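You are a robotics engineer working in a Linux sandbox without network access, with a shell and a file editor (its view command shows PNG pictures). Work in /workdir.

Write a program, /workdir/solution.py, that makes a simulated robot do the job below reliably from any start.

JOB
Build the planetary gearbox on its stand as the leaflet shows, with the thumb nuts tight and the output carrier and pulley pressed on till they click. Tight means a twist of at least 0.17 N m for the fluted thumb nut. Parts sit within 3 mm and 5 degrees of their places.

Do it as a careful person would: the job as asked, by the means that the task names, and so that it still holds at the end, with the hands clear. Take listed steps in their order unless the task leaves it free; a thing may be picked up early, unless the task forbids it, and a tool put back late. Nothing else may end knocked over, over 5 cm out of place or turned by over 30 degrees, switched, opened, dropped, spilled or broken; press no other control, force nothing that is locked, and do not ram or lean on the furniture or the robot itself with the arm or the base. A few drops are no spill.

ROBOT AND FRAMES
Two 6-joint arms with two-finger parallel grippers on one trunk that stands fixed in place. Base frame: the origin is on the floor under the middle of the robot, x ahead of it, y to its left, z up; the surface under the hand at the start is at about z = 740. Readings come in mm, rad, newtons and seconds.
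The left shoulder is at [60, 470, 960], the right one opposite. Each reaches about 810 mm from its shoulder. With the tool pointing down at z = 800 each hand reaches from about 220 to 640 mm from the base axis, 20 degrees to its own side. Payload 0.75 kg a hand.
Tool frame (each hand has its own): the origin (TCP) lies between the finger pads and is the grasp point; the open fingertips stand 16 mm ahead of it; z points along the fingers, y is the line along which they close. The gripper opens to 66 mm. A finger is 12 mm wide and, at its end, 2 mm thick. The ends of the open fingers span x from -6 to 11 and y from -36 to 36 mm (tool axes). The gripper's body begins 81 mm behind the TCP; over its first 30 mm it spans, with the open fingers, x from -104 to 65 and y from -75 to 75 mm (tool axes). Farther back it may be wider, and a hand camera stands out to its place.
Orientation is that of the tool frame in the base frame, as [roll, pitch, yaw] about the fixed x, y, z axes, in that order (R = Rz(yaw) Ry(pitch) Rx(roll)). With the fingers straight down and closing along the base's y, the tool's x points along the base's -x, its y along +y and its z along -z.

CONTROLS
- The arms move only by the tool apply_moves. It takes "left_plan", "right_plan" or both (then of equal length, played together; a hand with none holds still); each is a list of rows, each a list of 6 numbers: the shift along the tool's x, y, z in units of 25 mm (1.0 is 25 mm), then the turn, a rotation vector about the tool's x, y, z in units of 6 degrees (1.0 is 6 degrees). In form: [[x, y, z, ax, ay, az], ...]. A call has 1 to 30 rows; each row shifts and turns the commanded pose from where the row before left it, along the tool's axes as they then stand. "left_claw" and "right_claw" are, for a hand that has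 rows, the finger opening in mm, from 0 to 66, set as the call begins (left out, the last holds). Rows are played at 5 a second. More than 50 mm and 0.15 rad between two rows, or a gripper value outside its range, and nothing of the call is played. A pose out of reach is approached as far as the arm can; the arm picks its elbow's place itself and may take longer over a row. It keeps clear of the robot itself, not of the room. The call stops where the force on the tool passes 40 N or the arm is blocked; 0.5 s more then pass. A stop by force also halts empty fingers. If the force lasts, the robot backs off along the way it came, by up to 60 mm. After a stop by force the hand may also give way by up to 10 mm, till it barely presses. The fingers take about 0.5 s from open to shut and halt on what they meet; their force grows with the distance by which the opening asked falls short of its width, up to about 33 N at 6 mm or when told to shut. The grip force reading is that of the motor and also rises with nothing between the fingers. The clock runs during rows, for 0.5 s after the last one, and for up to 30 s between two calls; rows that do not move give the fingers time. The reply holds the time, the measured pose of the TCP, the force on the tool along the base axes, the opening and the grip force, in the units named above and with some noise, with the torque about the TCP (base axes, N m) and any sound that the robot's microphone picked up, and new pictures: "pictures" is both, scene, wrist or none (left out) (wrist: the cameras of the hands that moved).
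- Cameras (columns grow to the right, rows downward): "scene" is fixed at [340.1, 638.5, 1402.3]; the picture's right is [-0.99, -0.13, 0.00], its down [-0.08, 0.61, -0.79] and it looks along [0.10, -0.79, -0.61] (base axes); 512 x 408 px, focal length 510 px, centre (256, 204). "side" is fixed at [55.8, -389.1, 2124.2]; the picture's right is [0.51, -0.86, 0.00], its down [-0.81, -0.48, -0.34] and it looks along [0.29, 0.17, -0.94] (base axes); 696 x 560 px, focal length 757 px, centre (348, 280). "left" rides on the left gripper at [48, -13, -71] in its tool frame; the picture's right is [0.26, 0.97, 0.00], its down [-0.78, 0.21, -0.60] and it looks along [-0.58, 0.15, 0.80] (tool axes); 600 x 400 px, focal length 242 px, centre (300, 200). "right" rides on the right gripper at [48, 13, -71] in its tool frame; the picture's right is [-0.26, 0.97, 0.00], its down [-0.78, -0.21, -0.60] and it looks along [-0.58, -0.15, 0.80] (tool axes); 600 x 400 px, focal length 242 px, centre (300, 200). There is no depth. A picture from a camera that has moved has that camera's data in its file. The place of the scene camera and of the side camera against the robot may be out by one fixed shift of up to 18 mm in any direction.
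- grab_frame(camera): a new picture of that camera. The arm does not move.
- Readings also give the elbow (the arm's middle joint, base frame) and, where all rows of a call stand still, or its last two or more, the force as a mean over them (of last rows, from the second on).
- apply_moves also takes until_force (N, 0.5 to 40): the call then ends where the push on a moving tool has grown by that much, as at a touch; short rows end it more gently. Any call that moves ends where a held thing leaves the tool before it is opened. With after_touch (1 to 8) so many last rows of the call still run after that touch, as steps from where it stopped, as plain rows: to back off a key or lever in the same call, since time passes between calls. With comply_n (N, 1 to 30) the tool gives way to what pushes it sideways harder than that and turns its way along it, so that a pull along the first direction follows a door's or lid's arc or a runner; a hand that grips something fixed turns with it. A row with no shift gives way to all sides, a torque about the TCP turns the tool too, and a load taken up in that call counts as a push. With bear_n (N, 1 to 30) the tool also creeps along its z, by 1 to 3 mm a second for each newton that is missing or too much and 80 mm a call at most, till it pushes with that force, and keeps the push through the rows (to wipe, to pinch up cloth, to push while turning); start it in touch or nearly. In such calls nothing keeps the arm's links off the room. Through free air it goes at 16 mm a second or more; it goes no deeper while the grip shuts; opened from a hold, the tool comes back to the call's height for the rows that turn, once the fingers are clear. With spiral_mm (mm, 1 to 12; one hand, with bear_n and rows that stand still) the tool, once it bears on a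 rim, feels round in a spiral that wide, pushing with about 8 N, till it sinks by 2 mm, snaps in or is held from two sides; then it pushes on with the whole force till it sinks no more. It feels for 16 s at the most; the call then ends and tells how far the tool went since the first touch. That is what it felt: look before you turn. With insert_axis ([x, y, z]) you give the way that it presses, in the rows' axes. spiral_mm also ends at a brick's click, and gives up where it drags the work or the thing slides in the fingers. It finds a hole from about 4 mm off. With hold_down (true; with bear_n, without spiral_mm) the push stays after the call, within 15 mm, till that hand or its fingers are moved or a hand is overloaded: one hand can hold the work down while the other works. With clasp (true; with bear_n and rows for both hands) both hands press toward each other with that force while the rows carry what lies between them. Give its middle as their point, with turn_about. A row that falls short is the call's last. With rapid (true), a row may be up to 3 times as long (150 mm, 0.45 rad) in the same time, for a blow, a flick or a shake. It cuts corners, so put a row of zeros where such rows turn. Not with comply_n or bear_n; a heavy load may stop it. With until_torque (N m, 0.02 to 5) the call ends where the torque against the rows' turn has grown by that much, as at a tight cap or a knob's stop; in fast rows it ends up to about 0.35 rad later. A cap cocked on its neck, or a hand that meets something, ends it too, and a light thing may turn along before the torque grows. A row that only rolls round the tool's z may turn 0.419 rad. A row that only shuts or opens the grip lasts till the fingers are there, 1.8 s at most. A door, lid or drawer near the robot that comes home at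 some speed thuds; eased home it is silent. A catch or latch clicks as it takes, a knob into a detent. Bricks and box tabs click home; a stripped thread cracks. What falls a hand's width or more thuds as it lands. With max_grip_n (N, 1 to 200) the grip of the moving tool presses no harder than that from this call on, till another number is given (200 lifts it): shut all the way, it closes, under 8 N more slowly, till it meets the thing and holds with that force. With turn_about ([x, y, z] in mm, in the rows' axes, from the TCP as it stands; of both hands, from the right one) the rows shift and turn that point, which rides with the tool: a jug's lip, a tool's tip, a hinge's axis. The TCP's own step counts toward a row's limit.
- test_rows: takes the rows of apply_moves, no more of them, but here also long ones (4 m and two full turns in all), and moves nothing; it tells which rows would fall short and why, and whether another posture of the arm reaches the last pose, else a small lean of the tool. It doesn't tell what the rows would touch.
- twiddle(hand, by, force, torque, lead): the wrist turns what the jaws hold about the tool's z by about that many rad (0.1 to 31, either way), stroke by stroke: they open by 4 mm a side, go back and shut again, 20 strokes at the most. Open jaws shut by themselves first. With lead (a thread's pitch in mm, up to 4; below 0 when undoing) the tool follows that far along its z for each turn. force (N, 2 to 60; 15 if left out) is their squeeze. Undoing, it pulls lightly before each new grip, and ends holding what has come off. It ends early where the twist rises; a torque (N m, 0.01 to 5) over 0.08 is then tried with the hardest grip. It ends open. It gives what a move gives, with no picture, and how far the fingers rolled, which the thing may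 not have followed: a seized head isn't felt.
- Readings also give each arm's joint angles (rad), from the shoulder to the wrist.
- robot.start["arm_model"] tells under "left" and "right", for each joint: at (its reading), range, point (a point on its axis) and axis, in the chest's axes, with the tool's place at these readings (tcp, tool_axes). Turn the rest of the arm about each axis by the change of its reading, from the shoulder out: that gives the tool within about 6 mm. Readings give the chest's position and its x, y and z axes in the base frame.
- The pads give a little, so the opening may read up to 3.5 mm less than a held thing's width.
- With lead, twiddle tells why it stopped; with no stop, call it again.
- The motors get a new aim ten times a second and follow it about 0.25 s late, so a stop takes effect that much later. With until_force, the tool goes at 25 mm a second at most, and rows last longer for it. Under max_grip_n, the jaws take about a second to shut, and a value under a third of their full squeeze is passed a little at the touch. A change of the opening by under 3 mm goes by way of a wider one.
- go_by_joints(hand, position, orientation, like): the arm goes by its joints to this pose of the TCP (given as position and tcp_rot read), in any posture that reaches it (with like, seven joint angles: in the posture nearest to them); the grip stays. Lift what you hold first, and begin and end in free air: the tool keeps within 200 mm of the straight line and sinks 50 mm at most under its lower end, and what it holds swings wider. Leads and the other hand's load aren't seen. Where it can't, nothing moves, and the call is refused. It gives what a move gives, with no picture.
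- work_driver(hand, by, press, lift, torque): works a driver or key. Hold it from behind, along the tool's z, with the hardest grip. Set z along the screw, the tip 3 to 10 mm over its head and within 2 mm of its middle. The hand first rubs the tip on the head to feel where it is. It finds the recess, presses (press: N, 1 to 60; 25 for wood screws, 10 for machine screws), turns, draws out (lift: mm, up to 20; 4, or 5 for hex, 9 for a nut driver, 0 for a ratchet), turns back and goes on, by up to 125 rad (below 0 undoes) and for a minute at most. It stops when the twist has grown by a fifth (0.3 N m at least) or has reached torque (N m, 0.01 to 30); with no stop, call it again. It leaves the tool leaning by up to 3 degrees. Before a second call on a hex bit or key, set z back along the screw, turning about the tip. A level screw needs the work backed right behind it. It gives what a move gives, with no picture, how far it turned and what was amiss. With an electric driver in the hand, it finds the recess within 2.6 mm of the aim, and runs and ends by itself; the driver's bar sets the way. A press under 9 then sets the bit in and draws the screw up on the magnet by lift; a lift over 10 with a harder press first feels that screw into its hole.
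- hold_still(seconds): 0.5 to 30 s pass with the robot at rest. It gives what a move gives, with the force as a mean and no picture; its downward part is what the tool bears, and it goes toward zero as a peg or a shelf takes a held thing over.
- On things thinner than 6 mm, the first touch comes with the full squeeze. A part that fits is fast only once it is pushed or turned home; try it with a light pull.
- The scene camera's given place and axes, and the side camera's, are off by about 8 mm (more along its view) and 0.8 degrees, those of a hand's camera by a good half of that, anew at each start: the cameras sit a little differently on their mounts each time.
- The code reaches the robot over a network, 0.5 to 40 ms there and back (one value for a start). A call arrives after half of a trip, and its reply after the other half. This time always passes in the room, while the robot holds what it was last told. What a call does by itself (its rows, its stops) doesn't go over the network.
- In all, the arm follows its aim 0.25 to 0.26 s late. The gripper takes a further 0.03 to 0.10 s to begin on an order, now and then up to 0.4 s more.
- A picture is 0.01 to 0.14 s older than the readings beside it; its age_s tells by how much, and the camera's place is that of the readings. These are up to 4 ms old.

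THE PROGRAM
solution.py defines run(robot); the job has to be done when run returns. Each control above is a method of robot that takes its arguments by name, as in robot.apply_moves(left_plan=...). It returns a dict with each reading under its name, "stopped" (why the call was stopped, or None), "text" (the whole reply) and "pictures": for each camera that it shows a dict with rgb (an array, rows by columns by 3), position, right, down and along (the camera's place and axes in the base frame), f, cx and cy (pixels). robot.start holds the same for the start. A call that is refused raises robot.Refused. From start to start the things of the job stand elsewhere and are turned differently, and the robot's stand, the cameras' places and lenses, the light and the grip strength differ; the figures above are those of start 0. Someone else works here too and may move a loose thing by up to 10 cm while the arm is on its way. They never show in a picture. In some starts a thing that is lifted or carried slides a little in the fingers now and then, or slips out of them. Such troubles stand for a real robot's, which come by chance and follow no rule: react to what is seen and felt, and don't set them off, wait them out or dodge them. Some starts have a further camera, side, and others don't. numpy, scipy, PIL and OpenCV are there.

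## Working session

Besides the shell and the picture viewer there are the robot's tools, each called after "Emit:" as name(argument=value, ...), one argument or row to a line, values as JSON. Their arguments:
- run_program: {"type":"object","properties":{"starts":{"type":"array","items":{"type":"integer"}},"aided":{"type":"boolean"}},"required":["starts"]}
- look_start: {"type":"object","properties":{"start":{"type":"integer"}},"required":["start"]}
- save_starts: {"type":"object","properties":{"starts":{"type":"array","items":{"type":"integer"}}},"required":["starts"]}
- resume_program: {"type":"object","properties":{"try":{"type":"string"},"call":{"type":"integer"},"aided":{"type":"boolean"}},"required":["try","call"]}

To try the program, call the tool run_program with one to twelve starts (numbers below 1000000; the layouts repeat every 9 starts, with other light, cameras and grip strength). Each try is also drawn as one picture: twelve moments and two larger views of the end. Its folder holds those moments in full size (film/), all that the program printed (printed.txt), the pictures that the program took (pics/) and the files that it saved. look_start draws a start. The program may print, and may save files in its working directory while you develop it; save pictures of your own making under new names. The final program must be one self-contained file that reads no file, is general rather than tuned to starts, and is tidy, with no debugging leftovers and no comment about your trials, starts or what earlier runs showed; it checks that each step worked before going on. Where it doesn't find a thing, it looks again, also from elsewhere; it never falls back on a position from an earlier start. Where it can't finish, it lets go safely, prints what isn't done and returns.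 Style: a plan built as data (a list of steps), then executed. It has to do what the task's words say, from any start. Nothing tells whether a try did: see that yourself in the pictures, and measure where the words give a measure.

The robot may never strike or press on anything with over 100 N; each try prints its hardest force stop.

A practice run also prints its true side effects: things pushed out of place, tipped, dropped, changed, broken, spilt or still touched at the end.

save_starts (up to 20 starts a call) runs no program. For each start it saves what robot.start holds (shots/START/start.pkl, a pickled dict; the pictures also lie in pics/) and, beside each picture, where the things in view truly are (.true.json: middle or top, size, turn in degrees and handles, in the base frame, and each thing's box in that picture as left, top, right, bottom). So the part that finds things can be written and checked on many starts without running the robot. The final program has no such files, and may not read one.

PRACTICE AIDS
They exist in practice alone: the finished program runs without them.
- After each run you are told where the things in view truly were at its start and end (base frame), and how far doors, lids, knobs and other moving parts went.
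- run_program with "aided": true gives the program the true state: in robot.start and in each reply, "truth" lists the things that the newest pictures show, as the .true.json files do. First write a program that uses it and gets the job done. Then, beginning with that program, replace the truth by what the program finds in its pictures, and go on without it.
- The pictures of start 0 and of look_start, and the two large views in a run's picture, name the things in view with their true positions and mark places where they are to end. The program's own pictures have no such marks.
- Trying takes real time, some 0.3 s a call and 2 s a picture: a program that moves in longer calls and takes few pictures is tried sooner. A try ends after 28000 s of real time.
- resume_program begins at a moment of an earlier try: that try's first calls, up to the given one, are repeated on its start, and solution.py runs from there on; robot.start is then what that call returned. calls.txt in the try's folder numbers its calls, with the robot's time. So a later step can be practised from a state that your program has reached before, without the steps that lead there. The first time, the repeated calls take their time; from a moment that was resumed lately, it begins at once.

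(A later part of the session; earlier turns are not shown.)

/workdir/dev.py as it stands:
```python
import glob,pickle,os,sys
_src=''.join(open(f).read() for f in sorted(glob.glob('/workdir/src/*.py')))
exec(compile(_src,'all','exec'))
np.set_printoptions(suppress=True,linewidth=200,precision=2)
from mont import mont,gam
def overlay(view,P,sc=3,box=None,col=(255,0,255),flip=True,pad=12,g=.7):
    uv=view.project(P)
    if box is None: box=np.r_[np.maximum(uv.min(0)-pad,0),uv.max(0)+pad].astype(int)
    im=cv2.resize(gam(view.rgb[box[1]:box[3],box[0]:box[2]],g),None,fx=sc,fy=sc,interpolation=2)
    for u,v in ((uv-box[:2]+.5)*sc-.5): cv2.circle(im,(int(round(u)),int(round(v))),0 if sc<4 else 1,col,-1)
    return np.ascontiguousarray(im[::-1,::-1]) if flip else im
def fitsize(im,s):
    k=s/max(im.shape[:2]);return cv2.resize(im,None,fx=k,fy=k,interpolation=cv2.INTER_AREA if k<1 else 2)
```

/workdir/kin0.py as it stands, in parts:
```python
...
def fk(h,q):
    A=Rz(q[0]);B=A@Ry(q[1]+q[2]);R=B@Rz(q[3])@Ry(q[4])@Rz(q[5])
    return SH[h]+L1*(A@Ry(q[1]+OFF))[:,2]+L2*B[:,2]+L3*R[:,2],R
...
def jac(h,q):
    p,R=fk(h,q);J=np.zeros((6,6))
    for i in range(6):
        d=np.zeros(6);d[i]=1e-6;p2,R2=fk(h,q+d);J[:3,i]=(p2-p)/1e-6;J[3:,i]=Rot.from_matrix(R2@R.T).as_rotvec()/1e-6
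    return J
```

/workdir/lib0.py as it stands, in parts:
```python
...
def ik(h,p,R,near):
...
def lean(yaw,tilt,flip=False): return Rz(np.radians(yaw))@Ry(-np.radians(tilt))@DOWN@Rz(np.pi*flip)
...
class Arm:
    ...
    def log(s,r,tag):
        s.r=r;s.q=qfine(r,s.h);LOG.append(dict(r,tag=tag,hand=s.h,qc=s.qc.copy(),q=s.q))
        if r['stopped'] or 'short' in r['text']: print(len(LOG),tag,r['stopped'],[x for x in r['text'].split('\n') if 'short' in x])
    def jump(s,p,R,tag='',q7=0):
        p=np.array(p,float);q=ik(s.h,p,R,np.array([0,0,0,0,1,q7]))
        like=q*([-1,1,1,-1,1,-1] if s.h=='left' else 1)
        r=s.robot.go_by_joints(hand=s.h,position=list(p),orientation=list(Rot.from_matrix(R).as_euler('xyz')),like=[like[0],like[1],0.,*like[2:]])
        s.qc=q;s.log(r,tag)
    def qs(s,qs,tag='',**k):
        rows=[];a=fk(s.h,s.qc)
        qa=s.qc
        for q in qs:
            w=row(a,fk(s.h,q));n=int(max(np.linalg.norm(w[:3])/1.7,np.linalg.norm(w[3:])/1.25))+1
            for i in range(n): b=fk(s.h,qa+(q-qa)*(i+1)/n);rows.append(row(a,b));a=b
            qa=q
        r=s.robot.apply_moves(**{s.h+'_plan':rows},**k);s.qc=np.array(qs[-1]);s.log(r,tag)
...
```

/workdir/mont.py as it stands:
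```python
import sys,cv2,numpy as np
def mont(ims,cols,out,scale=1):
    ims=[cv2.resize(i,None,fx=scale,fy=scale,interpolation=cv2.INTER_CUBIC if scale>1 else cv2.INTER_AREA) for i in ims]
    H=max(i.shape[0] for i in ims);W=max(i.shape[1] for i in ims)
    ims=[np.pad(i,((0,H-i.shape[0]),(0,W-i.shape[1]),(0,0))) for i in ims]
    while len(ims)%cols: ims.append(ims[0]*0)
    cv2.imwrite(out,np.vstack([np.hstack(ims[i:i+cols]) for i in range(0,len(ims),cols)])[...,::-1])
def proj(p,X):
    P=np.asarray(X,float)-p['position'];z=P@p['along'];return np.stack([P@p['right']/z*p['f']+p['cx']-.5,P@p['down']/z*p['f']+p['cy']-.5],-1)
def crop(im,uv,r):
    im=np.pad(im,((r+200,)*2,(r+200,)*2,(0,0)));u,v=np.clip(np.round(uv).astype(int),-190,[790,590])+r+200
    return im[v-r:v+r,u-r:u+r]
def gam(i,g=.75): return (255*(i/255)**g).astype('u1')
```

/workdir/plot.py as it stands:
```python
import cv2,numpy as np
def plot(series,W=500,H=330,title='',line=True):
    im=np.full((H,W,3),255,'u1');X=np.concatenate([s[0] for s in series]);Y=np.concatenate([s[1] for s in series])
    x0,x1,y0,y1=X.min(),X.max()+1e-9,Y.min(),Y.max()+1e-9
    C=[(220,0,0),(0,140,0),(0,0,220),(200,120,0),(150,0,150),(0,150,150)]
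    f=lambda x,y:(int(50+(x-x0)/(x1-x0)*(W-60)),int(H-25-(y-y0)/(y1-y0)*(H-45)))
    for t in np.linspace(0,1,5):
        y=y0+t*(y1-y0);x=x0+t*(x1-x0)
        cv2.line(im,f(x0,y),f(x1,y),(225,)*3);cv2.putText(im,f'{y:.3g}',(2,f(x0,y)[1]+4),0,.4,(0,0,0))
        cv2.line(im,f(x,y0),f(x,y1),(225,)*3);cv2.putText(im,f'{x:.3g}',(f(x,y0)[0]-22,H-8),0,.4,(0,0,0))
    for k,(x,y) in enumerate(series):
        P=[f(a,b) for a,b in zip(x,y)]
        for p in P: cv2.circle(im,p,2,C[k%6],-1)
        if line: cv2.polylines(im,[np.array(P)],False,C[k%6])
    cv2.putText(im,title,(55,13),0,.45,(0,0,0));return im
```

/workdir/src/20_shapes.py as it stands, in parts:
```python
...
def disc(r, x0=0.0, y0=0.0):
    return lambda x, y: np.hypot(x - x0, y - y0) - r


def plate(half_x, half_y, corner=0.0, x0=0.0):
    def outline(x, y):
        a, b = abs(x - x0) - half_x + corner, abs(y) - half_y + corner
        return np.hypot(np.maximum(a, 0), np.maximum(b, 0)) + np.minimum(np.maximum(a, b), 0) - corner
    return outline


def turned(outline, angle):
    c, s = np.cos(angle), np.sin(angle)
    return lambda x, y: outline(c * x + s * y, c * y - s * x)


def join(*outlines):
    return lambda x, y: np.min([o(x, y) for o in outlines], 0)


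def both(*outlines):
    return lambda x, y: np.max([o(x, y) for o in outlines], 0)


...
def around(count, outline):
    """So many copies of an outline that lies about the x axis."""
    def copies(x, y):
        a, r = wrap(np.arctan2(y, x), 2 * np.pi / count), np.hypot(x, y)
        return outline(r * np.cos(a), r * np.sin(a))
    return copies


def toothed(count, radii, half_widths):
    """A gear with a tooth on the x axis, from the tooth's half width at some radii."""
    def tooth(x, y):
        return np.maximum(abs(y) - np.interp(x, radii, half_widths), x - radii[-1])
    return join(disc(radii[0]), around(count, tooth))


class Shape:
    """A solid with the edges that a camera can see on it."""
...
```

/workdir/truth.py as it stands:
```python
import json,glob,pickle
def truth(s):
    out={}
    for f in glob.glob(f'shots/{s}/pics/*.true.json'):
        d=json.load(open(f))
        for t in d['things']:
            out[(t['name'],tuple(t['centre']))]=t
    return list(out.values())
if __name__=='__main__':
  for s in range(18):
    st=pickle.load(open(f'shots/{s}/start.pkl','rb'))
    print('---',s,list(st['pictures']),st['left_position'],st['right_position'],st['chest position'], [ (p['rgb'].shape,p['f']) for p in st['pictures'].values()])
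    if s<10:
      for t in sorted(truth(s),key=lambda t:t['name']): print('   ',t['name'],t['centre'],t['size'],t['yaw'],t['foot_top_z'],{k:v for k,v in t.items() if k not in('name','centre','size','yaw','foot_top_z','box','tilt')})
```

```bash
cd /workdir && cat > /tmp/a.py <<'E'
from dev import *
import kin0 as K
from plot import plot
L=pickle.load(open('runs/010_start0/log.pkl','rb'));h='right'
ims=[]
for j in (0,1,2,3,4):
    R=[l for l in L if l['tag']==f'stair {j}'];qc=np.array([l['qc'] for l in R]);q=np.array([l['q'] for l in R]);q0=L[0]['qc']
    ims.append(plot([(1e3*(qc[:,j]-q0[j]),1e3*(q[:,k]-q0[k])) for k in [j]+[k for k in range(5) if k!=j]],title=f'joint {j}'))
R=[l for l in L if l['tag'].startswith('stair')or l['tag']=='hold'];e=np.array([l['qc']-l['q'] for l in R])
ims.append(plot([(np.arange(len(e)),1e3*e[:,k]) for k in range(6)]))
mont(ims,3,'v/a.png')
for l in L:
    if l['tag']=='press': print(K.fk(h,l['qc'])[0][2].round(),np.array(l['right_position']),l['right_contact_force'],1e3*(l['qc']-l['q']),K.jac(h,l['q']).T@np.r_[np.array(l[h+'_contact_force'])/1000,l[h+'_torque']])
E
./py /tmp/a.py
```

```text
800.0 [ 298.9 -201.7  793.5] [1.1, 0.8, -2.4] [   -0.46   -19.91     2.74 -3152.42  -504.24  3147.77] [-0.04  0.59 -0.1  -0.02 -0.04 -0.03]
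792.0 [ 300.  -200.9  790.7] [1.1, -0.1, 0.8] [   -3.92    -2.25     0.4  -3165.15  -539.48  3158.14] [-0.35 -0.36 -0.45  0.08 -0.03  0.01]
784.0 [ 298.8 -201.3  782.1] [-0.3, 0.4, 1.8] [   -4.07    -3.08    -1.6  -3158.85  -586.95  3155.07] [ 0.2  -0.59 -0.34 -0.04  0.17 -0.04]
776.0 [ 298.  -202.1  772.5] [-1.1, -0.3, 2.1] [   -4.03    -7.23    -2.65 -3160.41  -634.76  3156.11] [ 0.21 -0.47  0.13 -0.05  0.04 -0.01]
768.0 [ 296.4 -202.7  763.7] [-0.5, -0.7, 2.0] [   -6.61    -7.55    -5.21 -3160.07  -681.9   3153.18] [-0.03 -0.43  0.12 -0.   -0.02  0.01]
760.0 [ 295.9 -203.1  757.6] [-2.1, -2.0, 5.4] [   -6.       0.38    -8.83 -3152.4   -728.59  3147.4 ] [ 0.06 -1.21  0.46 -0.03  0.07  0.03]
752.0 [ 297.6 -202.8  758.1] [0.3, 0.2, 0.8] [   -3.76    30.75   -15.78 -3142.39  -768.09  3138.93] [ 0.02 -0.41 -0.36 -0.01  0.21 -0.03]
744.0 [ 298.3 -203.4  757.3] [-12.4, -17.6, 32.7] [   -2.24    56.95   -28.1  -3148.33  -815.45  3148.04] [-0.84 -7.12  3.87 -0.2   0.16 -0.  ]
```

View /workdir/v/a.png

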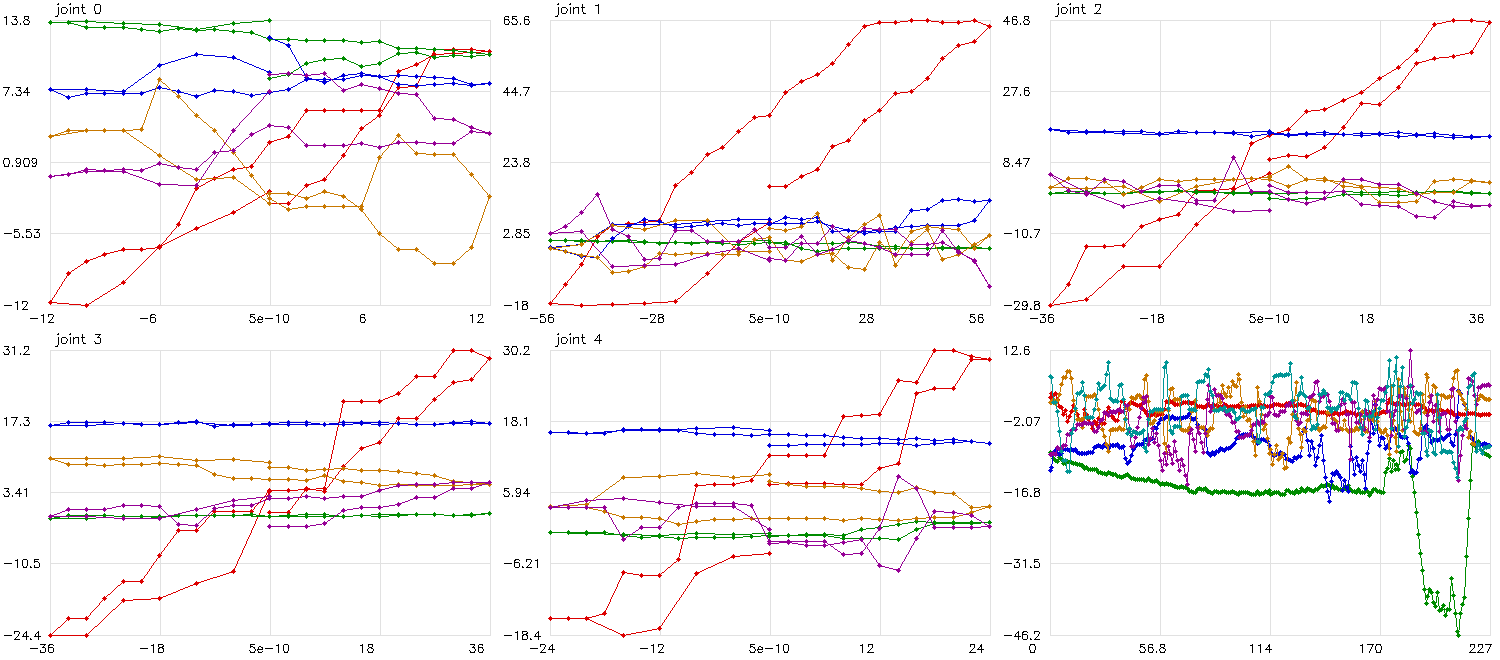

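```bash
cd /workdir && sed -i 's/s.qc=q;s.log(r,tag)/s.qc=ik(s.h,p,R,qread(r,s.h));s.log(r,tag)/' lib0.py && cat lib0.py > solution.py && cat >> solution.py <<'E'
def main(robot):
    for h,p,Rm,lim in(('left',[560,110,790.],lean(-15,40,True),20),('right',[300,-200,780.],lean(72,35,True),15)):
        R=Arm(robot,h)
        R.jump(np.array(p)+[0,0,100],Rm,q7=2.5)
        R.qs([ik(h,np.array(p),Rm,R.qc)],'go',**{h+'_claw':0})
        st=2 if h=='left' else 1
        for k in range(0,130,st):
            R.qs([ik(h,np.array(p)-[0,0,k],Rm,R.qc)]*3,'press')
            if abs(R.r[h+'_contact_force'][2])>lim or R.r['stopped']: break
        for i in range(3): R.qs([R.qc]*5,'press')
        for k in range(k,0,-2*st): R.qs([ik(h,np.array(p)-[0,0,k],Rm,R.qc)]*3,'press')
        R.jump(np.array(p)+[-100,100 if h=='left' else 0,150],Rm,q7=2.5)
E
```

```text
(no output)
```

Emit:
run_program(
  starts=[0],
)

```text
start 0: the program ran to its end; ended at 99 s after 81 calls; force stops 0; side effects: none; picture: runs/011_start0/film.png
truly, at the start (base frame, mm): sun gear middle [351.0, -125.0, 749.0], turned -113.0 degrees; bare stepper motor middle [408.0, -50.0, 771.0], turned -55.0 degrees; ring gear housing middle [639.0, 43.0, 751.0], turned -88.0 degrees; pinned planet carrier middle [616.0, 197.0, 755.0], turned -69.0 degrees; bearing bridge middle [654.0, -227.0, 758.0], turned -88.0 degrees; sealed bearing middle [575.0, -262.0, 744.0], turned -115.0 degrees; spacer collar middle [474.0, -424.0, 744.0], turned -96.0 degrees; planet gear middle [453.0, -200.0, 749.0], turned 68.0 degrees; planet gear middle [440.0, -275.0, 749.0], turned 150.0 degrees; planet gear middle [450.0, -138.0, 749.0], turned 18.0 degrees; planet gear middle [548.0, -204.0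, 749.0], turned 87.0 degrees; output carrier middle [557.0, -354.0, 765.0], turned -91.0 degrees; belt pulley middle [342.0, -339.0, 748.0], turned -108.0 degrees; fluted thumb nut middle [633.0, -425.0, 748.0], turned -78.0 degrees; fluted thumb nut middle [706.0, -447.0, 748.0], turned -114.0 degrees; fluted thumb nut middle [435.0, -505.0, 748.0], turned -64.0 degrees
truly, at the end (base frame, mm): sun gear middle [351.0, -125.0, 749.0], turned -113.0 degrees; bare stepper motor middle [408.0, -50.0, 771.0], turned -55.0 degrees; ring gear housing middle [639.0, 43.0, 751.0], turned -88.0 degrees; pinned planet carrier middle [616.0, 197.0, 755.0], turned -69.0 degrees; bearing bridge middle [654.0, -227.0, 758.0], turned -88.0 degrees; sealed bearing middle [575.0, -262.0, 744.0], turned -115.0 degrees; spacer collar middle [474.0, -424.0, 744.0], turned -96.0 degrees; planet gear middle [453.0, -200.0, 749.0], turned 68.0 degrees; planet gear middle [440.0, -275.0, 749.0], turned 150.0 degrees; planet gear middle [450.0, -138.0, 749.0], turned 18.0 degrees; planet gear middle [548.0, -204.0, 749.0], turned 87.0 degrees; output carrier middle [557.0, -354.0, 765.0], turned -91.0 degrees; belt pulley middle [342.0, -339.0, 748.0], turned -108.0 degrees; fluted thumb nut middle [633.0, -425.0, 748.0], turned -78.0 degrees; fluted thumb nut middle [706.0, -447.0, 748.0], turned -114.0 degrees; fluted thumb nut middle [435.0, -505.0, 748.0], turned -64.0 degrees
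```

```bash
cd /workdir && cat > /tmp/a.py <<'E'
from dev import *
import kin0 as K
np.set_printoptions(precision=1)
L=pickle.load(open('runs/011_start0/log.pkl','rb'))
for l in L:
    h=l['hand']
    if l['tag']=='press': print(K.fk(h,l['qc'])[0][2].round(),np.array(l[h+'_position']),l[h+'_contact_force'],(1e3*(l['qc']-l['q'])).round().astype(int),K.jac(h,l['q']).T@np.r_[np.array(l[h+'_contact_force'])/1000,l[h+'_torque']])
print(L[20]['text'])
E
./py /tmp/a.py
```

```text
790.0 [556.7 111.4 784.2] [-1.1, 0.3, 0.4] [ 3 -7 -2 13 -9 -9] [-0.2 -0.   0.2 -0.   0.1  0. ]
788.0 [557.1 111.4 783.3] [-0.1, -0.6, 0.8] [  2  -5  -2  15  -7 -12] [-0.3 -0.5 -0.4  0.  -0.1  0. ]
786.0 [556.4 112.  780.1] [-0.9, 0.5, 1.0] [  2  -6  -3  20  -9 -16] [-0.  -0.4  0.  -0.   0.1 -0. ]
784.0 [556.5 112.3 778. ] [0.3, -0.5, 1.4] [  1  -6  -3  18  -9 -15] [-0.  -0.9 -0.6  0.  -0.1 -0.1]
782.0 [556.2 112.2 775.7] [0.3, 0.7, 1.6] [  2  -6  -4  18  -8 -14] [ 0.5 -0.9 -0.4  0.1  0.1  0. ]
780.0 [556.5 111.7 775.2] [0.8, -0.3, 1.2] [  2  -3  -5  16  -6 -12] [ 0.2 -0.8 -0.6  0.1 -0.  -0. ]
778.0 [556.5 112.  773.7] [0.0, 0.3, 0.8] [  2  -2  -6  16  -7 -13] [ 0.2 -0.4 -0.2  0.   0.1 -0. ]
776.0 [556.2 112.4 770.7] [-0.4, 0.1, 1.1] [  1  -3  -6  16  -7 -13] [ 0.  -0.5 -0.2 -0.   0.1 -0.1]
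774.0 [556.  112.6 768.5] [-0.9, -0.1, 1.5] [  1  -3  -7  16  -6 -12] [-0.3 -0.8 -0.3 -0.  -0.  -0. ]
772.0 [555.9 113.  766.4] [-1.3, 0.3, 0.5] [  1  -3  -8  18  -8 -14] [-0.2 -0.   0.3 -0.1  0.1 -0. ]
770.0 [555.  113.5 761.7] [-2.4, 1.6, 1.8] [  2  -7  -9  18  -8 -13] [ 0.  -0.4  0.5 -0.1  0.3 -0. ]
768.0 [555.5 113.5 760.9] [-0.6, 0.6, 2.0] [  1  -5  -9  14  -7 -11] [ 0.1 -1.  -0.3  0.   0.1 -0. ]
766.0 [554.8 113.9 757.1] [-2.2, 2.5, 2.5] [  1  -8  -9  20  -9 -16] [ 0.5 -0.8  0.4 -0.   0.5 -0. ]
764.0 [555.6 113.4 756.9] [-4.4, 2.5, 4.6] [  1  -6  -8  16  -9 -12] [-0.3 -1.7  0.2 -0.   0.4  0. ]
762.0 [556.2 112.8 756.7] [-3.0, 2.6, 5.5] [ 2 -3 -8 11 -8 -6] [ 0.3 -2.5 -0.4  0.   0.4 -0.1]
760.0 [556.4 112.7 756.5] [-6.5, 4.0, 9.6] [  2   0  -8  13 -11  -9] [-0.3 -4.3 -0.6  0.1  0.5 -0. ]
758.0 [556.6 112.4 756.5] [-6.5, 4.7, 9.1] [  2   4  -9  13 -11 -10] [ 0.1 -3.8 -0.2  0.   0.7 -0. ]
756.0 [556.8 112.3 756.5] [-7.8, 6.0, 12.1] [  2   8 -11  12 -11  -9] [ 0.2 -5.3 -0.6  0.1  0.8  0. ]
754.0 [557.1 112.  756.4] [-7.6, 4.6, 11.0] [  3  12 -11  15 -12 -13] [-0.3 -4.8 -0.6  0.1  0.6 -0. ]
752.0 [557.5 111.6 756.2] [-9.6, 6.2, 12.9] [  3  15 -12  11 -12  -9] [-0.3 -5.5 -0.4  0.   0.8 -0. ]
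750.0 [557.9 111.2 756. ] [-13.1, 8.8, 18.5] [  3  18 -13   6 -11  -6] [-0.2 -8.  -0.7  0.1  1.1 -0. ]
748.0 [558.4 110.7 755.9] [-13.6, 10.0, 20.4] [  3  21 -13   4 -12  -7] [ 0.2 -8.9 -1.   0.2  1.3 -0. ]
748.0 [558.5 110.6 755.9] [-13.4, 9.3, 19.7] [  4  21 -12   4 -12  -7] [-0.1 -8.6 -1.   0.2  1.2 -0. ]
748.0 [558.7 110.5 755.9] [-13.3, 9.3, 20.3] [  3  20 -12   4 -11  -6] [-0.1 -9.  -1.2  0.2  1.2  0. ]
748.0 [558.8 110.4 755.9] [-13.5, 8.3, 19.4] [  3  20 -11   4 -11  -6] [-0.6 -8.6 -1.1  0.1  1.  -0. ]
748.0 [558.8 110.4 755.9] [-13.3, 8.4, 19.3] [  3  20 -11   4 -11  -6] [-0.5 -8.5 -1.1  0.1  1.  -0. ]
752.0 [558.8 110.4 756. ] [-9.3, 7.8, 15.7] [ 2 11 -8  1 -7 -2] [ 0.6 -7.1 -1.1  0.3  1.   0. ]
756.0 [558.8 110.4 756.3] [-2.0, 1.1, 10.0] [ 1  3 -5 -2 -2  0] [-0.2 -5.7 -2.7  0.4 -0.2  0.1]
760.0 [558.9 110.5 756.6] [0.9, 0.7, 5.4] [ 0 -5  0  4  2 -6] [ 0.6 -3.5 -2.1  0.4 -0.2  0. ]
764.0 [558.9 110.6 756.8] [2.2, -1.5, 2.7] [ -1 -14   4   6   4  -6] [-0.1 -2.3 -2.   0.3 -0.5  0.1]
768.0 [558.1 111.2 757. ] [2.9, -1.7, 2.6] [  0 -21   6   6   2  -6] [ 0.1 -2.4 -2.2  0.3 -0.6  0. ]
772.0 [557.1 111.9 756.8] [3.2, -2.2, 0.3] [  0 -28   6   7   1  -7] [-0.  -1.1 -1.6  0.3 -0.6  0.1]
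776.0 [556.  112.8 757.1] [3.8, -2.6, -0.1] [  0 -34   6   9   1  -8] [-0.  -1.  -1.6  0.2 -0.6  0. ]
780.0 [553.8 115.2 757.3] [4.2, -3.2, -2.2] [  0 -35  -3   6   0  -3] [-0.1  0.3 -1.1  0.1 -0.6 -0. ]
784.0 [553.9 114.7 761.4] [2.9, -2.7, -2.4] [  0 -35  -5  -1   4   5] [-0.4  0.6 -0.6  0.1 -0.5  0. ]
788.0 [553.5 115.4 763.1] [1.7, -1.1, -3.6] [  0 -39  -4  -1   2   5] [-0.   1.7  0.5  0.  -0.2  0.1]
780.0 [ 300.6 -198.3  778.4] [0.0, 0.5, 0.5] [ -5  -8   6 -13   2   6] [ 0.2 -0.2 -0.2 -0.   0.2 -0. ]
779.0 [ 300.  -198.9  777.2] [1.3, -0.6, 0.5] [ -6  -7   3 -17   4  10] [-0.5 -0.2 -0.3  0.1 -0.2 -0. ]
778.0 [ 299.6 -199.2  776.8] [0.4, 0.6, 1.4] [-6 -4  3 -8  6  3] [ 0.1 -0.6 -0.6  0.   0.2 -0. ]
777.0 [ 299.4 -200.   775.2] [-0.3, 1.1, 1.5] [ -6  -4   1 -14   7   9] [ 0.3 -0.5 -0.4  0.   0.2  0. ]
776.0 [ 299.2 -200.1  775. ] [1.1, -0.6, 0.7] [-5 -1  0 -5  8  0] [-0.5 -0.3 -0.3  0.1 -0.2 -0. ]
775.0 [ 298.8 -200.4  773.9] [-0.1, 1.0, 1.2] [-5 -1  0  2  9 -5] [ 0.3 -0.5 -0.4 -0.   0.2 -0. ]
774.0 [ 298.4 -200.6  772.6] [0.0, -0.5, 1.6] [-5 -2 -1 -2  7 -1] [-0.1 -0.5 -0.1 -0.  -0.  -0. ]
773.0 [ 298.2 -200.6  771.3] [-0.6, -0.7, 1.7] [-5 -3 -1 -1  7 -1] [ 0.  -0.4  0.1 -0.1  0.  -0. ]
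772.0 [ 298.2 -200.8  769.9] [0.1, 0.2, 1.2] [-5 -4 -2 -5  6  3] [ 0.  -0.4 -0.3  0.   0.1 -0. ]
771.0 [ 299.4 -201.2  769.4] [0.5, -0.1, 0.4] [-1 -3 -1 -7  5  6] [-0.2 -0.1 -0.2  0.  -0.1  0. ]
770.0 [ 299.1 -201.3  768.4] [0.2, 0.8, 0.7] [-1 -3 -2 -6  4  7] [ 0.1 -0.3 -0.4  0.   0.1 -0. ]
769.0 [ 298.6 -201.7  767.3] [-0.7, 0.2, 1.4] [-1 -2 -4 -6  4  7] [ 0.2 -0.3  0.  -0.1  0.1 -0. ]
768.0 [ 298.3 -201.7  765.5] [-0.1, 1.1, 1.3] [ -2  -5  -4 -12   2  13] [ 0.3 -0.5 -0.5 -0.   0.2 -0. ]
767.0 [ 298.4 -202.   764.9] [0.4, 0.7, 0.3] [ -1  -3  -5 -12   3  13] [ 0.  -0.2 -0.3  0.   0.  -0. ]
766.0 [ 297.8 -202.3  763.3] [-1.0, -0.2, 1.9] [-1 -4 -5 -5  4  8] [ 0.2 -0.4  0.1 -0.1  0.1 -0. ]
765.0 [ 298.1 -202.1  763.3] [0.1, -0.8, 1.4] [-1 -1 -5 -6  4  8] [-0.2 -0.3  0.  -0.  -0.1 -0.1]
764.0 [ 298.1 -202.2  763.2] [-1.5, 0.1, 1.7] [-1  2 -6  1  6  0] [ 0.4 -0.4  0.2 -0.1  0.2 -0. ]
763.0 [ 297.9 -202.4  762. ] [-0.2, 0.6, 0.5] [-1  2 -6  3  6 -1] [ 0.2 -0.1 -0.1 -0.1  0.  -0.1]
762.0 [ 297.9 -203.4  760.1] [-0.9, 0.1, 0.4] [ 2  0 -7  5  5 -1] [ 0.2  0.   0.3 -0.1  0.   0. ]
761.0 [ 297.9 -203.1  758.7] [0.0, -0.6, 1.2] [ 0 -2 -7 -9  4 10] [-0.1 -0.3 -0.  -0.  -0.  -0.1]
760.0 [ 297.6 -203.2  758.2] [-0.1, -1.1, 1.0] [ 1  0 -8 -2  4  5] [-0.2 -0.1  0.2 -0.  -0.2 -0. ]
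759.0 [ 298.1 -202.8  757.8] [-2.1, -3.8, 7.2] [ 2  1 -8 -7  2  9] [-0.3 -1.6  0.6 -0.1  0.1 -0. ]
758.0 [ 298.1 -202.8  757.8] [-3.5, -4.0, 9.9] [ 2  5 -9  0  3  2] [-0.  -2.3  0.7 -0.1  0.3 -0. ]
757.0 [ 298.2 -202.8  757.7] [-6.5, -8.4, 16.2] [  2   8 -10   4   3   0] [-0.3 -3.5  1.9 -0.3  0.3  0. ]
757.0 [ 298.2 -202.8  757.7] [-5.5, -7.9, 14.0] [  3   8 -10   2   3   2] [-0.4 -2.9  1.8 -0.2  0.2 -0. ]
757.0 [ 298.2 -202.9  757.7] [-4.3, -7.3, 14.8] [  3   8 -10   2   2   2] [-0.5 -3.5  1.1 -0.1  0.3 -0. ]
757.0 [ 298.2 -202.9  757.7] [-5.3, -7.1, 15.2] [  3   7 -10   2   1   2] [-0.2 -3.5  1.3 -0.2  0.4  0. ]
757.0 [ 298.2 -202.9  757.7] [-5.4, -7.5, 13.8] [  3   7 -10   2   1   2] [-0.3 -3.   1.7 -0.3  0.3 -0. ]
759.0 [ 298.1 -202.9  757.8] [-4.1, -5.8, 12.6] [ 3  0 -9 -9 -3 14] [-0.3 -3.   0.9 -0.1  0.4  0. ]
761.0 [ 298.  -202.9  757.8] [0.7, -1.8, 3.8] [  4  -8  -8 -15  -7  15] [-0.6 -1.3 -0.5  0.2  0.2  0. ]
763.0 [ 298.  -202.8  757.8] [-0.6, -0.6, 2.4] [  5 -16  -4 -15  -9  16] [-0.  -0.7 -0.1  0.1  0.3  0. ]
765.0 [ 297.3 -203.4  757.8] [0.3, 0.5, 0.4] [  6 -22  -4 -13 -10  16] [ 0.1 -0.3 -0.4  0.   0.2 -0. ]
767.0 [ 297.  -204.1  757.9] [0.4, 0.5, -3.2] [  5 -27  -2 -12  -6  18] [ 0.   1.   0.2 -0.  -0.2  0. ]
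769.0 [ 297.1 -204.   759.8] [1.2, 0.9, -1.5] [  5 -28  -2 -14  -5  18] [-0.1  0.2 -0.5  0.1  0.   0. ]
771.0 [ 297.5 -203.1  762.5] [2.1, 0.2, -2.8] [  3 -27  -2 -24  -7  27] [-0.5  0.6 -0.4  0.1 -0.2  0. ]
773.0 [ 297.4 -202.9  764.1] [0.8, 0.0, -3.2] [  3 -28  -1 -22  -7  25] [-0.2  0.9  0.2 -0.  -0.2 -0. ]
775.0 [ 297.1 -202.9  766.4] [1.2, 0.7, -2.5] [  2 -27  -3 -29  -7  31] [-0.1  0.6 -0.2  0.1 -0.1  0. ]
777.0 [ 296.6 -202.6  768.2] [0.0, 1.0, -2.1] [  0 -27  -2 -21  -5  22] [0.2 0.6 0.1 0.  0.  0.1]
779.0 [ 296.7 -202.3  770.8] [1.2, 1.3, -2.8] [  0 -25  -3 -27  -6  27] [-0.   0.6 -0.3  0.1 -0.   0. ]
clock: 26.0
left_position: [557.1, 112.0, 756.4]
left_tcp_rot: [-3.133, -0.689, -0.263]
left_contact_force: [-7.6, 4.6, 11.0]
left_mean force: [-8.1, 5.52, 12.0]
left_torque: [0.12, 0.03, 0.11]
left_finger_gap: 0.0
left_gripper_force: 26.0
left_joint angles: [0.717, 0.878, 0.0, 1.403, -0.93, 0.367, -1.885]
left_elbow: [261.8, 293.0, 1106.0]
right_position: [346.9, -335.7, 1037.3]
right_tcp_rot: [-3.14, -0.011, -3.142]
right_contact_force: [0.6, 0.0, 0.1]
right_mean force: [0.47, 0.54, 0.03]
right_torque: [-0.04, 0.0, -0.05]
right_finger_gap: 66.1
right_gripper_force: 0.0
right_joint angles: [0.436, -0.131, 0.0, 1.794, 0.003, 1.487, 0.435]
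right_elbow: [78.0, -462.0, 1265.0]
left joints allow a turn about the tool's z of: [1.222, -4.887]
chest position: [-0.3, 0.1, 960.0]
chest axes: [[1.0, 0.0, 0.0004], [0.0, 1.0, -0.0001], [-0.0004, 0.0001, 1.0]]
```

```bash
cd /workdir
cat > src/25_parts.py <<'E'


# ---------------------------------------------------------------- the parts, each standing on z = 0 about its own axis

TABLE = 740.0
STUD_CIRCLE, PIN_CIRCLE = 50.0, 24.0


def make_shapes():
    lugs = lambda r: around(3, disc(r, STUD_CIRCLE))
    arms = around(3, plate((STUD_CIRCLE + 8) / 2, 8, 7.99, (STUD_CIRCLE + 8) / 2))
    pins = lambda r: around(4, disc(r, PIN_CIRCLE))
    square = turned(plate(24.6, 24.6, 7.9), np.pi / 4)
    chamfered = lambda across: both(plate(21.12, 21.12), turned(plate(across, across), np.pi / 4))
    teeth = toothed(12, (9.47, 11.3, 12.0, 13.0, 13.65), (1.48, 1.37, 1.27, 0.85, 0.4))
    inner_teeth = turned(toothed(36, (34.85, 38.57), (2.58, 0.76)), rad(5))
    housing = join(disc(44.2), arms)
    flutes = lambda x, y: np.hypot(x, y) - 11.33 - 0.6 * (1 - 2 * abs(np.sin(4 * np.arctan2(y, x))) ** 1.3)
    screws = lambda x, y: np.hypot(abs(x) - 56.3, abs(y) - 52.6) - 2.3
    tube = lambda outer, bore: cut(disc(outer), disc(bore))
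    gear = lambda bore: Shape([(0, 9.8, cut(teeth, disc(bore))), (9.8, 18.6, tube(7.32, bore))],
                              size=15, turns=12, spacing=0.6)
    return {
        "stand": Shape([(0, 5.8, plate(66, 62, 10.7)), (5.8, 15.7, cut(plate(25.4, 25.4), plate(21.45, 21.45))),
                        (5.8, 43.9, lugs(7.3)), (43.9, 101, lugs(2.55))], [(5.8, screws)],
                       size=70, turns=1, spacing=1.6),
        "motor": Shape([(0, 8.9, chamfered(26.9)), (8.9, 29.6, chamfered(25.1)),
                        (29.6, 37.8, cut(chamfered(26.9), turned(around(4, disc(1.2, 21.9)), np.pi / 4))),
                        (37.8, 39.6, disc(10.9)), (39.6, 61.3, disc(2.4))], [(29.6, chamfered(26.9))],
                       size=24, turns=4),
        "ring": Shape([(0, 4.8, cut(housing, disc(11.6), lugs(3.3))), (4.8, 20.9, cut(housing, inner_teeth, lugs(3.3)))],
                      size=60, turns=3, spacing=1.2),
        "carrier": Shape([(0, 4.9, cut(square, disc(2.55))), (4.9, 30.4, pins(3.4))], size=33, turns=4),
        "sun": gear(2.57),
        "planet": gear(3.53),
        "output": Shape([(0, 6.9, cut(square, pins(3.6))), (6.9, 49.6, disc(4.93))], size=33, turns=4),
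        "bridge": Shape([(0, 19.8, cut(lugs(7.8), lugs(3.3))),
                         (19.8, 25.8, cut(join(arms, disc(17.8)), lugs(3.3), disc(6.2))),
                         (25.8, 29.9, tube(17.8, 6.2)), (29.9, 35.3, tube(17.8, 13.0))], size=60, turns=3, spacing=1.2),
        "nut": Shape([(0, 3.6, tube(7.4, 3.2)), (3.6, 14.7, cut(flutes, disc(3.2)))], [(14.7, disc(4.46))],
                     size=14, turns=8, spacing=0.6),
        "bearing": Shape([(0, 7.85, tube(12.75, 5.6))], [(7.85, disc(10.9)), (7.85, disc(7.5))], size=14, spacing=0.7),
        "collar": Shape([(0, 7.3, tube(8.4, 5.25))], size=10, spacing=0.6),
        "pulley": Shape([(0, 5.2, tube(8.5, 5.1)), (5.2, 6.5, tube(14, 5.1)), (6.5, 14.7, tube(11.5, 5.1)),
                         (14.7, 15.8, tube(14, 5.1))], size=15, spacing=0.7),
    }
E
cat > /tmp/a.py <<'E'
from dev import *
import truth
ims=[]
for s in range(18):
    st=pickle.load(open(f'shots/{s}/start.pkl','rb'))
    ims.append(st['pictures']['right']['rgb'][::-1,::-1])
    T=truth.truth(s)
    if s<9: print(s,[(t['name'][:6],t['yaw']) for t in T if t['name'] in('ring gear housing','bearing bridge')])
    else: print(s,sorted([(t['name'][:6],*t['centre'][:2],t['yaw']) for t in T])[:4], sorted([(t['name'][:6],*t['centre'][:2],t['yaw']) for t in truth.truth(s-9)])[:4])
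mont(ims[:12],3,'v/a.png',1)
E
./py /tmp/a.py
```

```text
0 [('ring g', -88.0), ('bearin', -88.0)]
1 [('ring g', -89.0), ('bearin', -79.0)]
2 [('ring g', -95.0), ('bearin', -95.0)]
3 [('ring g', -76.0), ('bearin', -108.0)]
4 [('ring g', -94.0), ('bearin', -96.0)]
5 [('ring g', -105.0), ('bearin', -100.0)]
6 [('ring g', -103.0), ('bearin', -114.0)]
7 [('ring g', -85.0), ('bearin', -113.0)]
8 [('ring g', -88.0), ('bearin', -100.0)]
9 [('bare s', 408.0, -50.0, -55.0), ('bearin', 654.0, -227.0, -88.0), ('belt p', 342.0, -339.0, -108.0), ('fluted', 435.0, -505.0, -64.0)] [('bare s', 408.0, -50.0, -55.0), ('bearin', 654.0, -227.0, -88.0), ('belt p', 342.0, -339.0, -108.0), ('fluted', 435.0, -505.0, -64.0)]
10 [('bare s', 391.0, 6.0, -89.0), ('bearin', 657.0, -192.0, -79.0), ('belt p', 494.0, -365.0, -61.0), ('fluted', 443.0, -391.0, -114.0)] [('bare s', 391.0, 6.0, -89.0), ('bearin', 657.0, -192.0, -79.0), ('belt p', 494.0, -365.0, -61.0), ('fluted', 443.0, -391.0, -114.0)]
11 [('bare s', 526.0, 107.0, -113.0), ('bearin', 688.0, -173.0, -95.0), ('belt p', 430.0, -365.0, -122.0), ('fluted', 565.0, -412.0, -119.0)] [('bare s', 526.0, 107.0, -113.0), ('bearin', 688.0, -173.0, -95.0), ('belt p', 430.0, -365.0, -122.0), ('fluted', 565.0, -412.0, -119.0)]
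12 [('bare s', 487.0, 75.0, -92.0), ('bearin', 684.0, -98.0, -108.0), ('belt p', 437.0, -263.0, -107.0), ('fluted', 533.0, -435.0, -119.0)] [('bare s', 487.0, 75.0, -92.0), ('bearin', 684.0, -98.0, -108.0), ('belt p', 437.0, -263.0, -107.0), ('fluted', 533.0, -434.0, -119.0)]
13 [('bare s', 480.0, 69.0, -103.0), ('bearin', 658.0, -197.0, -96.0), ('belt p', 418.0, -347.0, -111.0), ('fluted', 467.0, -428.0, -69.0)] [('bare s', 480.0, 69.0, -103.0), ('bearin', 658.0, -197.0, -96.0), ('belt p', 418.0, -347.0, -111.0), ('fluted', 467.0, -428.0, -69.0)]
14 [('bare s', 444.0, 21.0, -74.0), ('bearin', 686.0, -221.0, -100.0), ('belt p', 446.0, -273.0, -55.0), ('fluted', 455.0, -382.0, -51.0)] [('bare s', 444.0, 21.0, -74.0), ('bearin', 686.0, -221.0, -100.0), ('belt p', 446.0, -273.0, -55.0), ('fluted', 455.0, -382.0, -51.0)]
15 [('bare s', 463.0, 24.0, -116.0), ('bearin', 675.0, -137.0, -114.0), ('belt p', 408.0, -292.0, -56.0), ('fluted', 572.0, -390.0, -60.0)] [('bare s', 463.0, 24.0, -116.0), ('bearin', 675.0, -137.0, -114.0), ('belt p', 408.0, -292.0, -56.0), ('fluted', 572.0, -390.0, -60.0)]
16 [('bare s', 411.0, -2.0, -62.0), ('bearin', 679.0, -167.0, -113.0), ('belt p', 467.0, -370.0, -109.0), ('fluted', 560.0, -394.0, -100.0)] [('bare s', 411.0, -2.0, -62.0), ('bearin', 679.0, -167.0, -113.0), ('belt p', 467.0, -370.0, -109.0), ('fluted', 560.0, -394.0, -100.0)]
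17 [('bare s', 436.0, 22.0, -110.0), ('bearin', 674.0, -162.0, -100.0), ('belt p', 416.0, -310.0, -114.0), ('fluted', 475.0, -411.0, -106.0)] [('bare s', 436.0, 22.0, -110.0), ('bearin', 674.0, -162.0, -100.0), ('belt p', 416.0, -310.0, -114.0), ('fluted', 475.0, -411.0, -106.0)]
```

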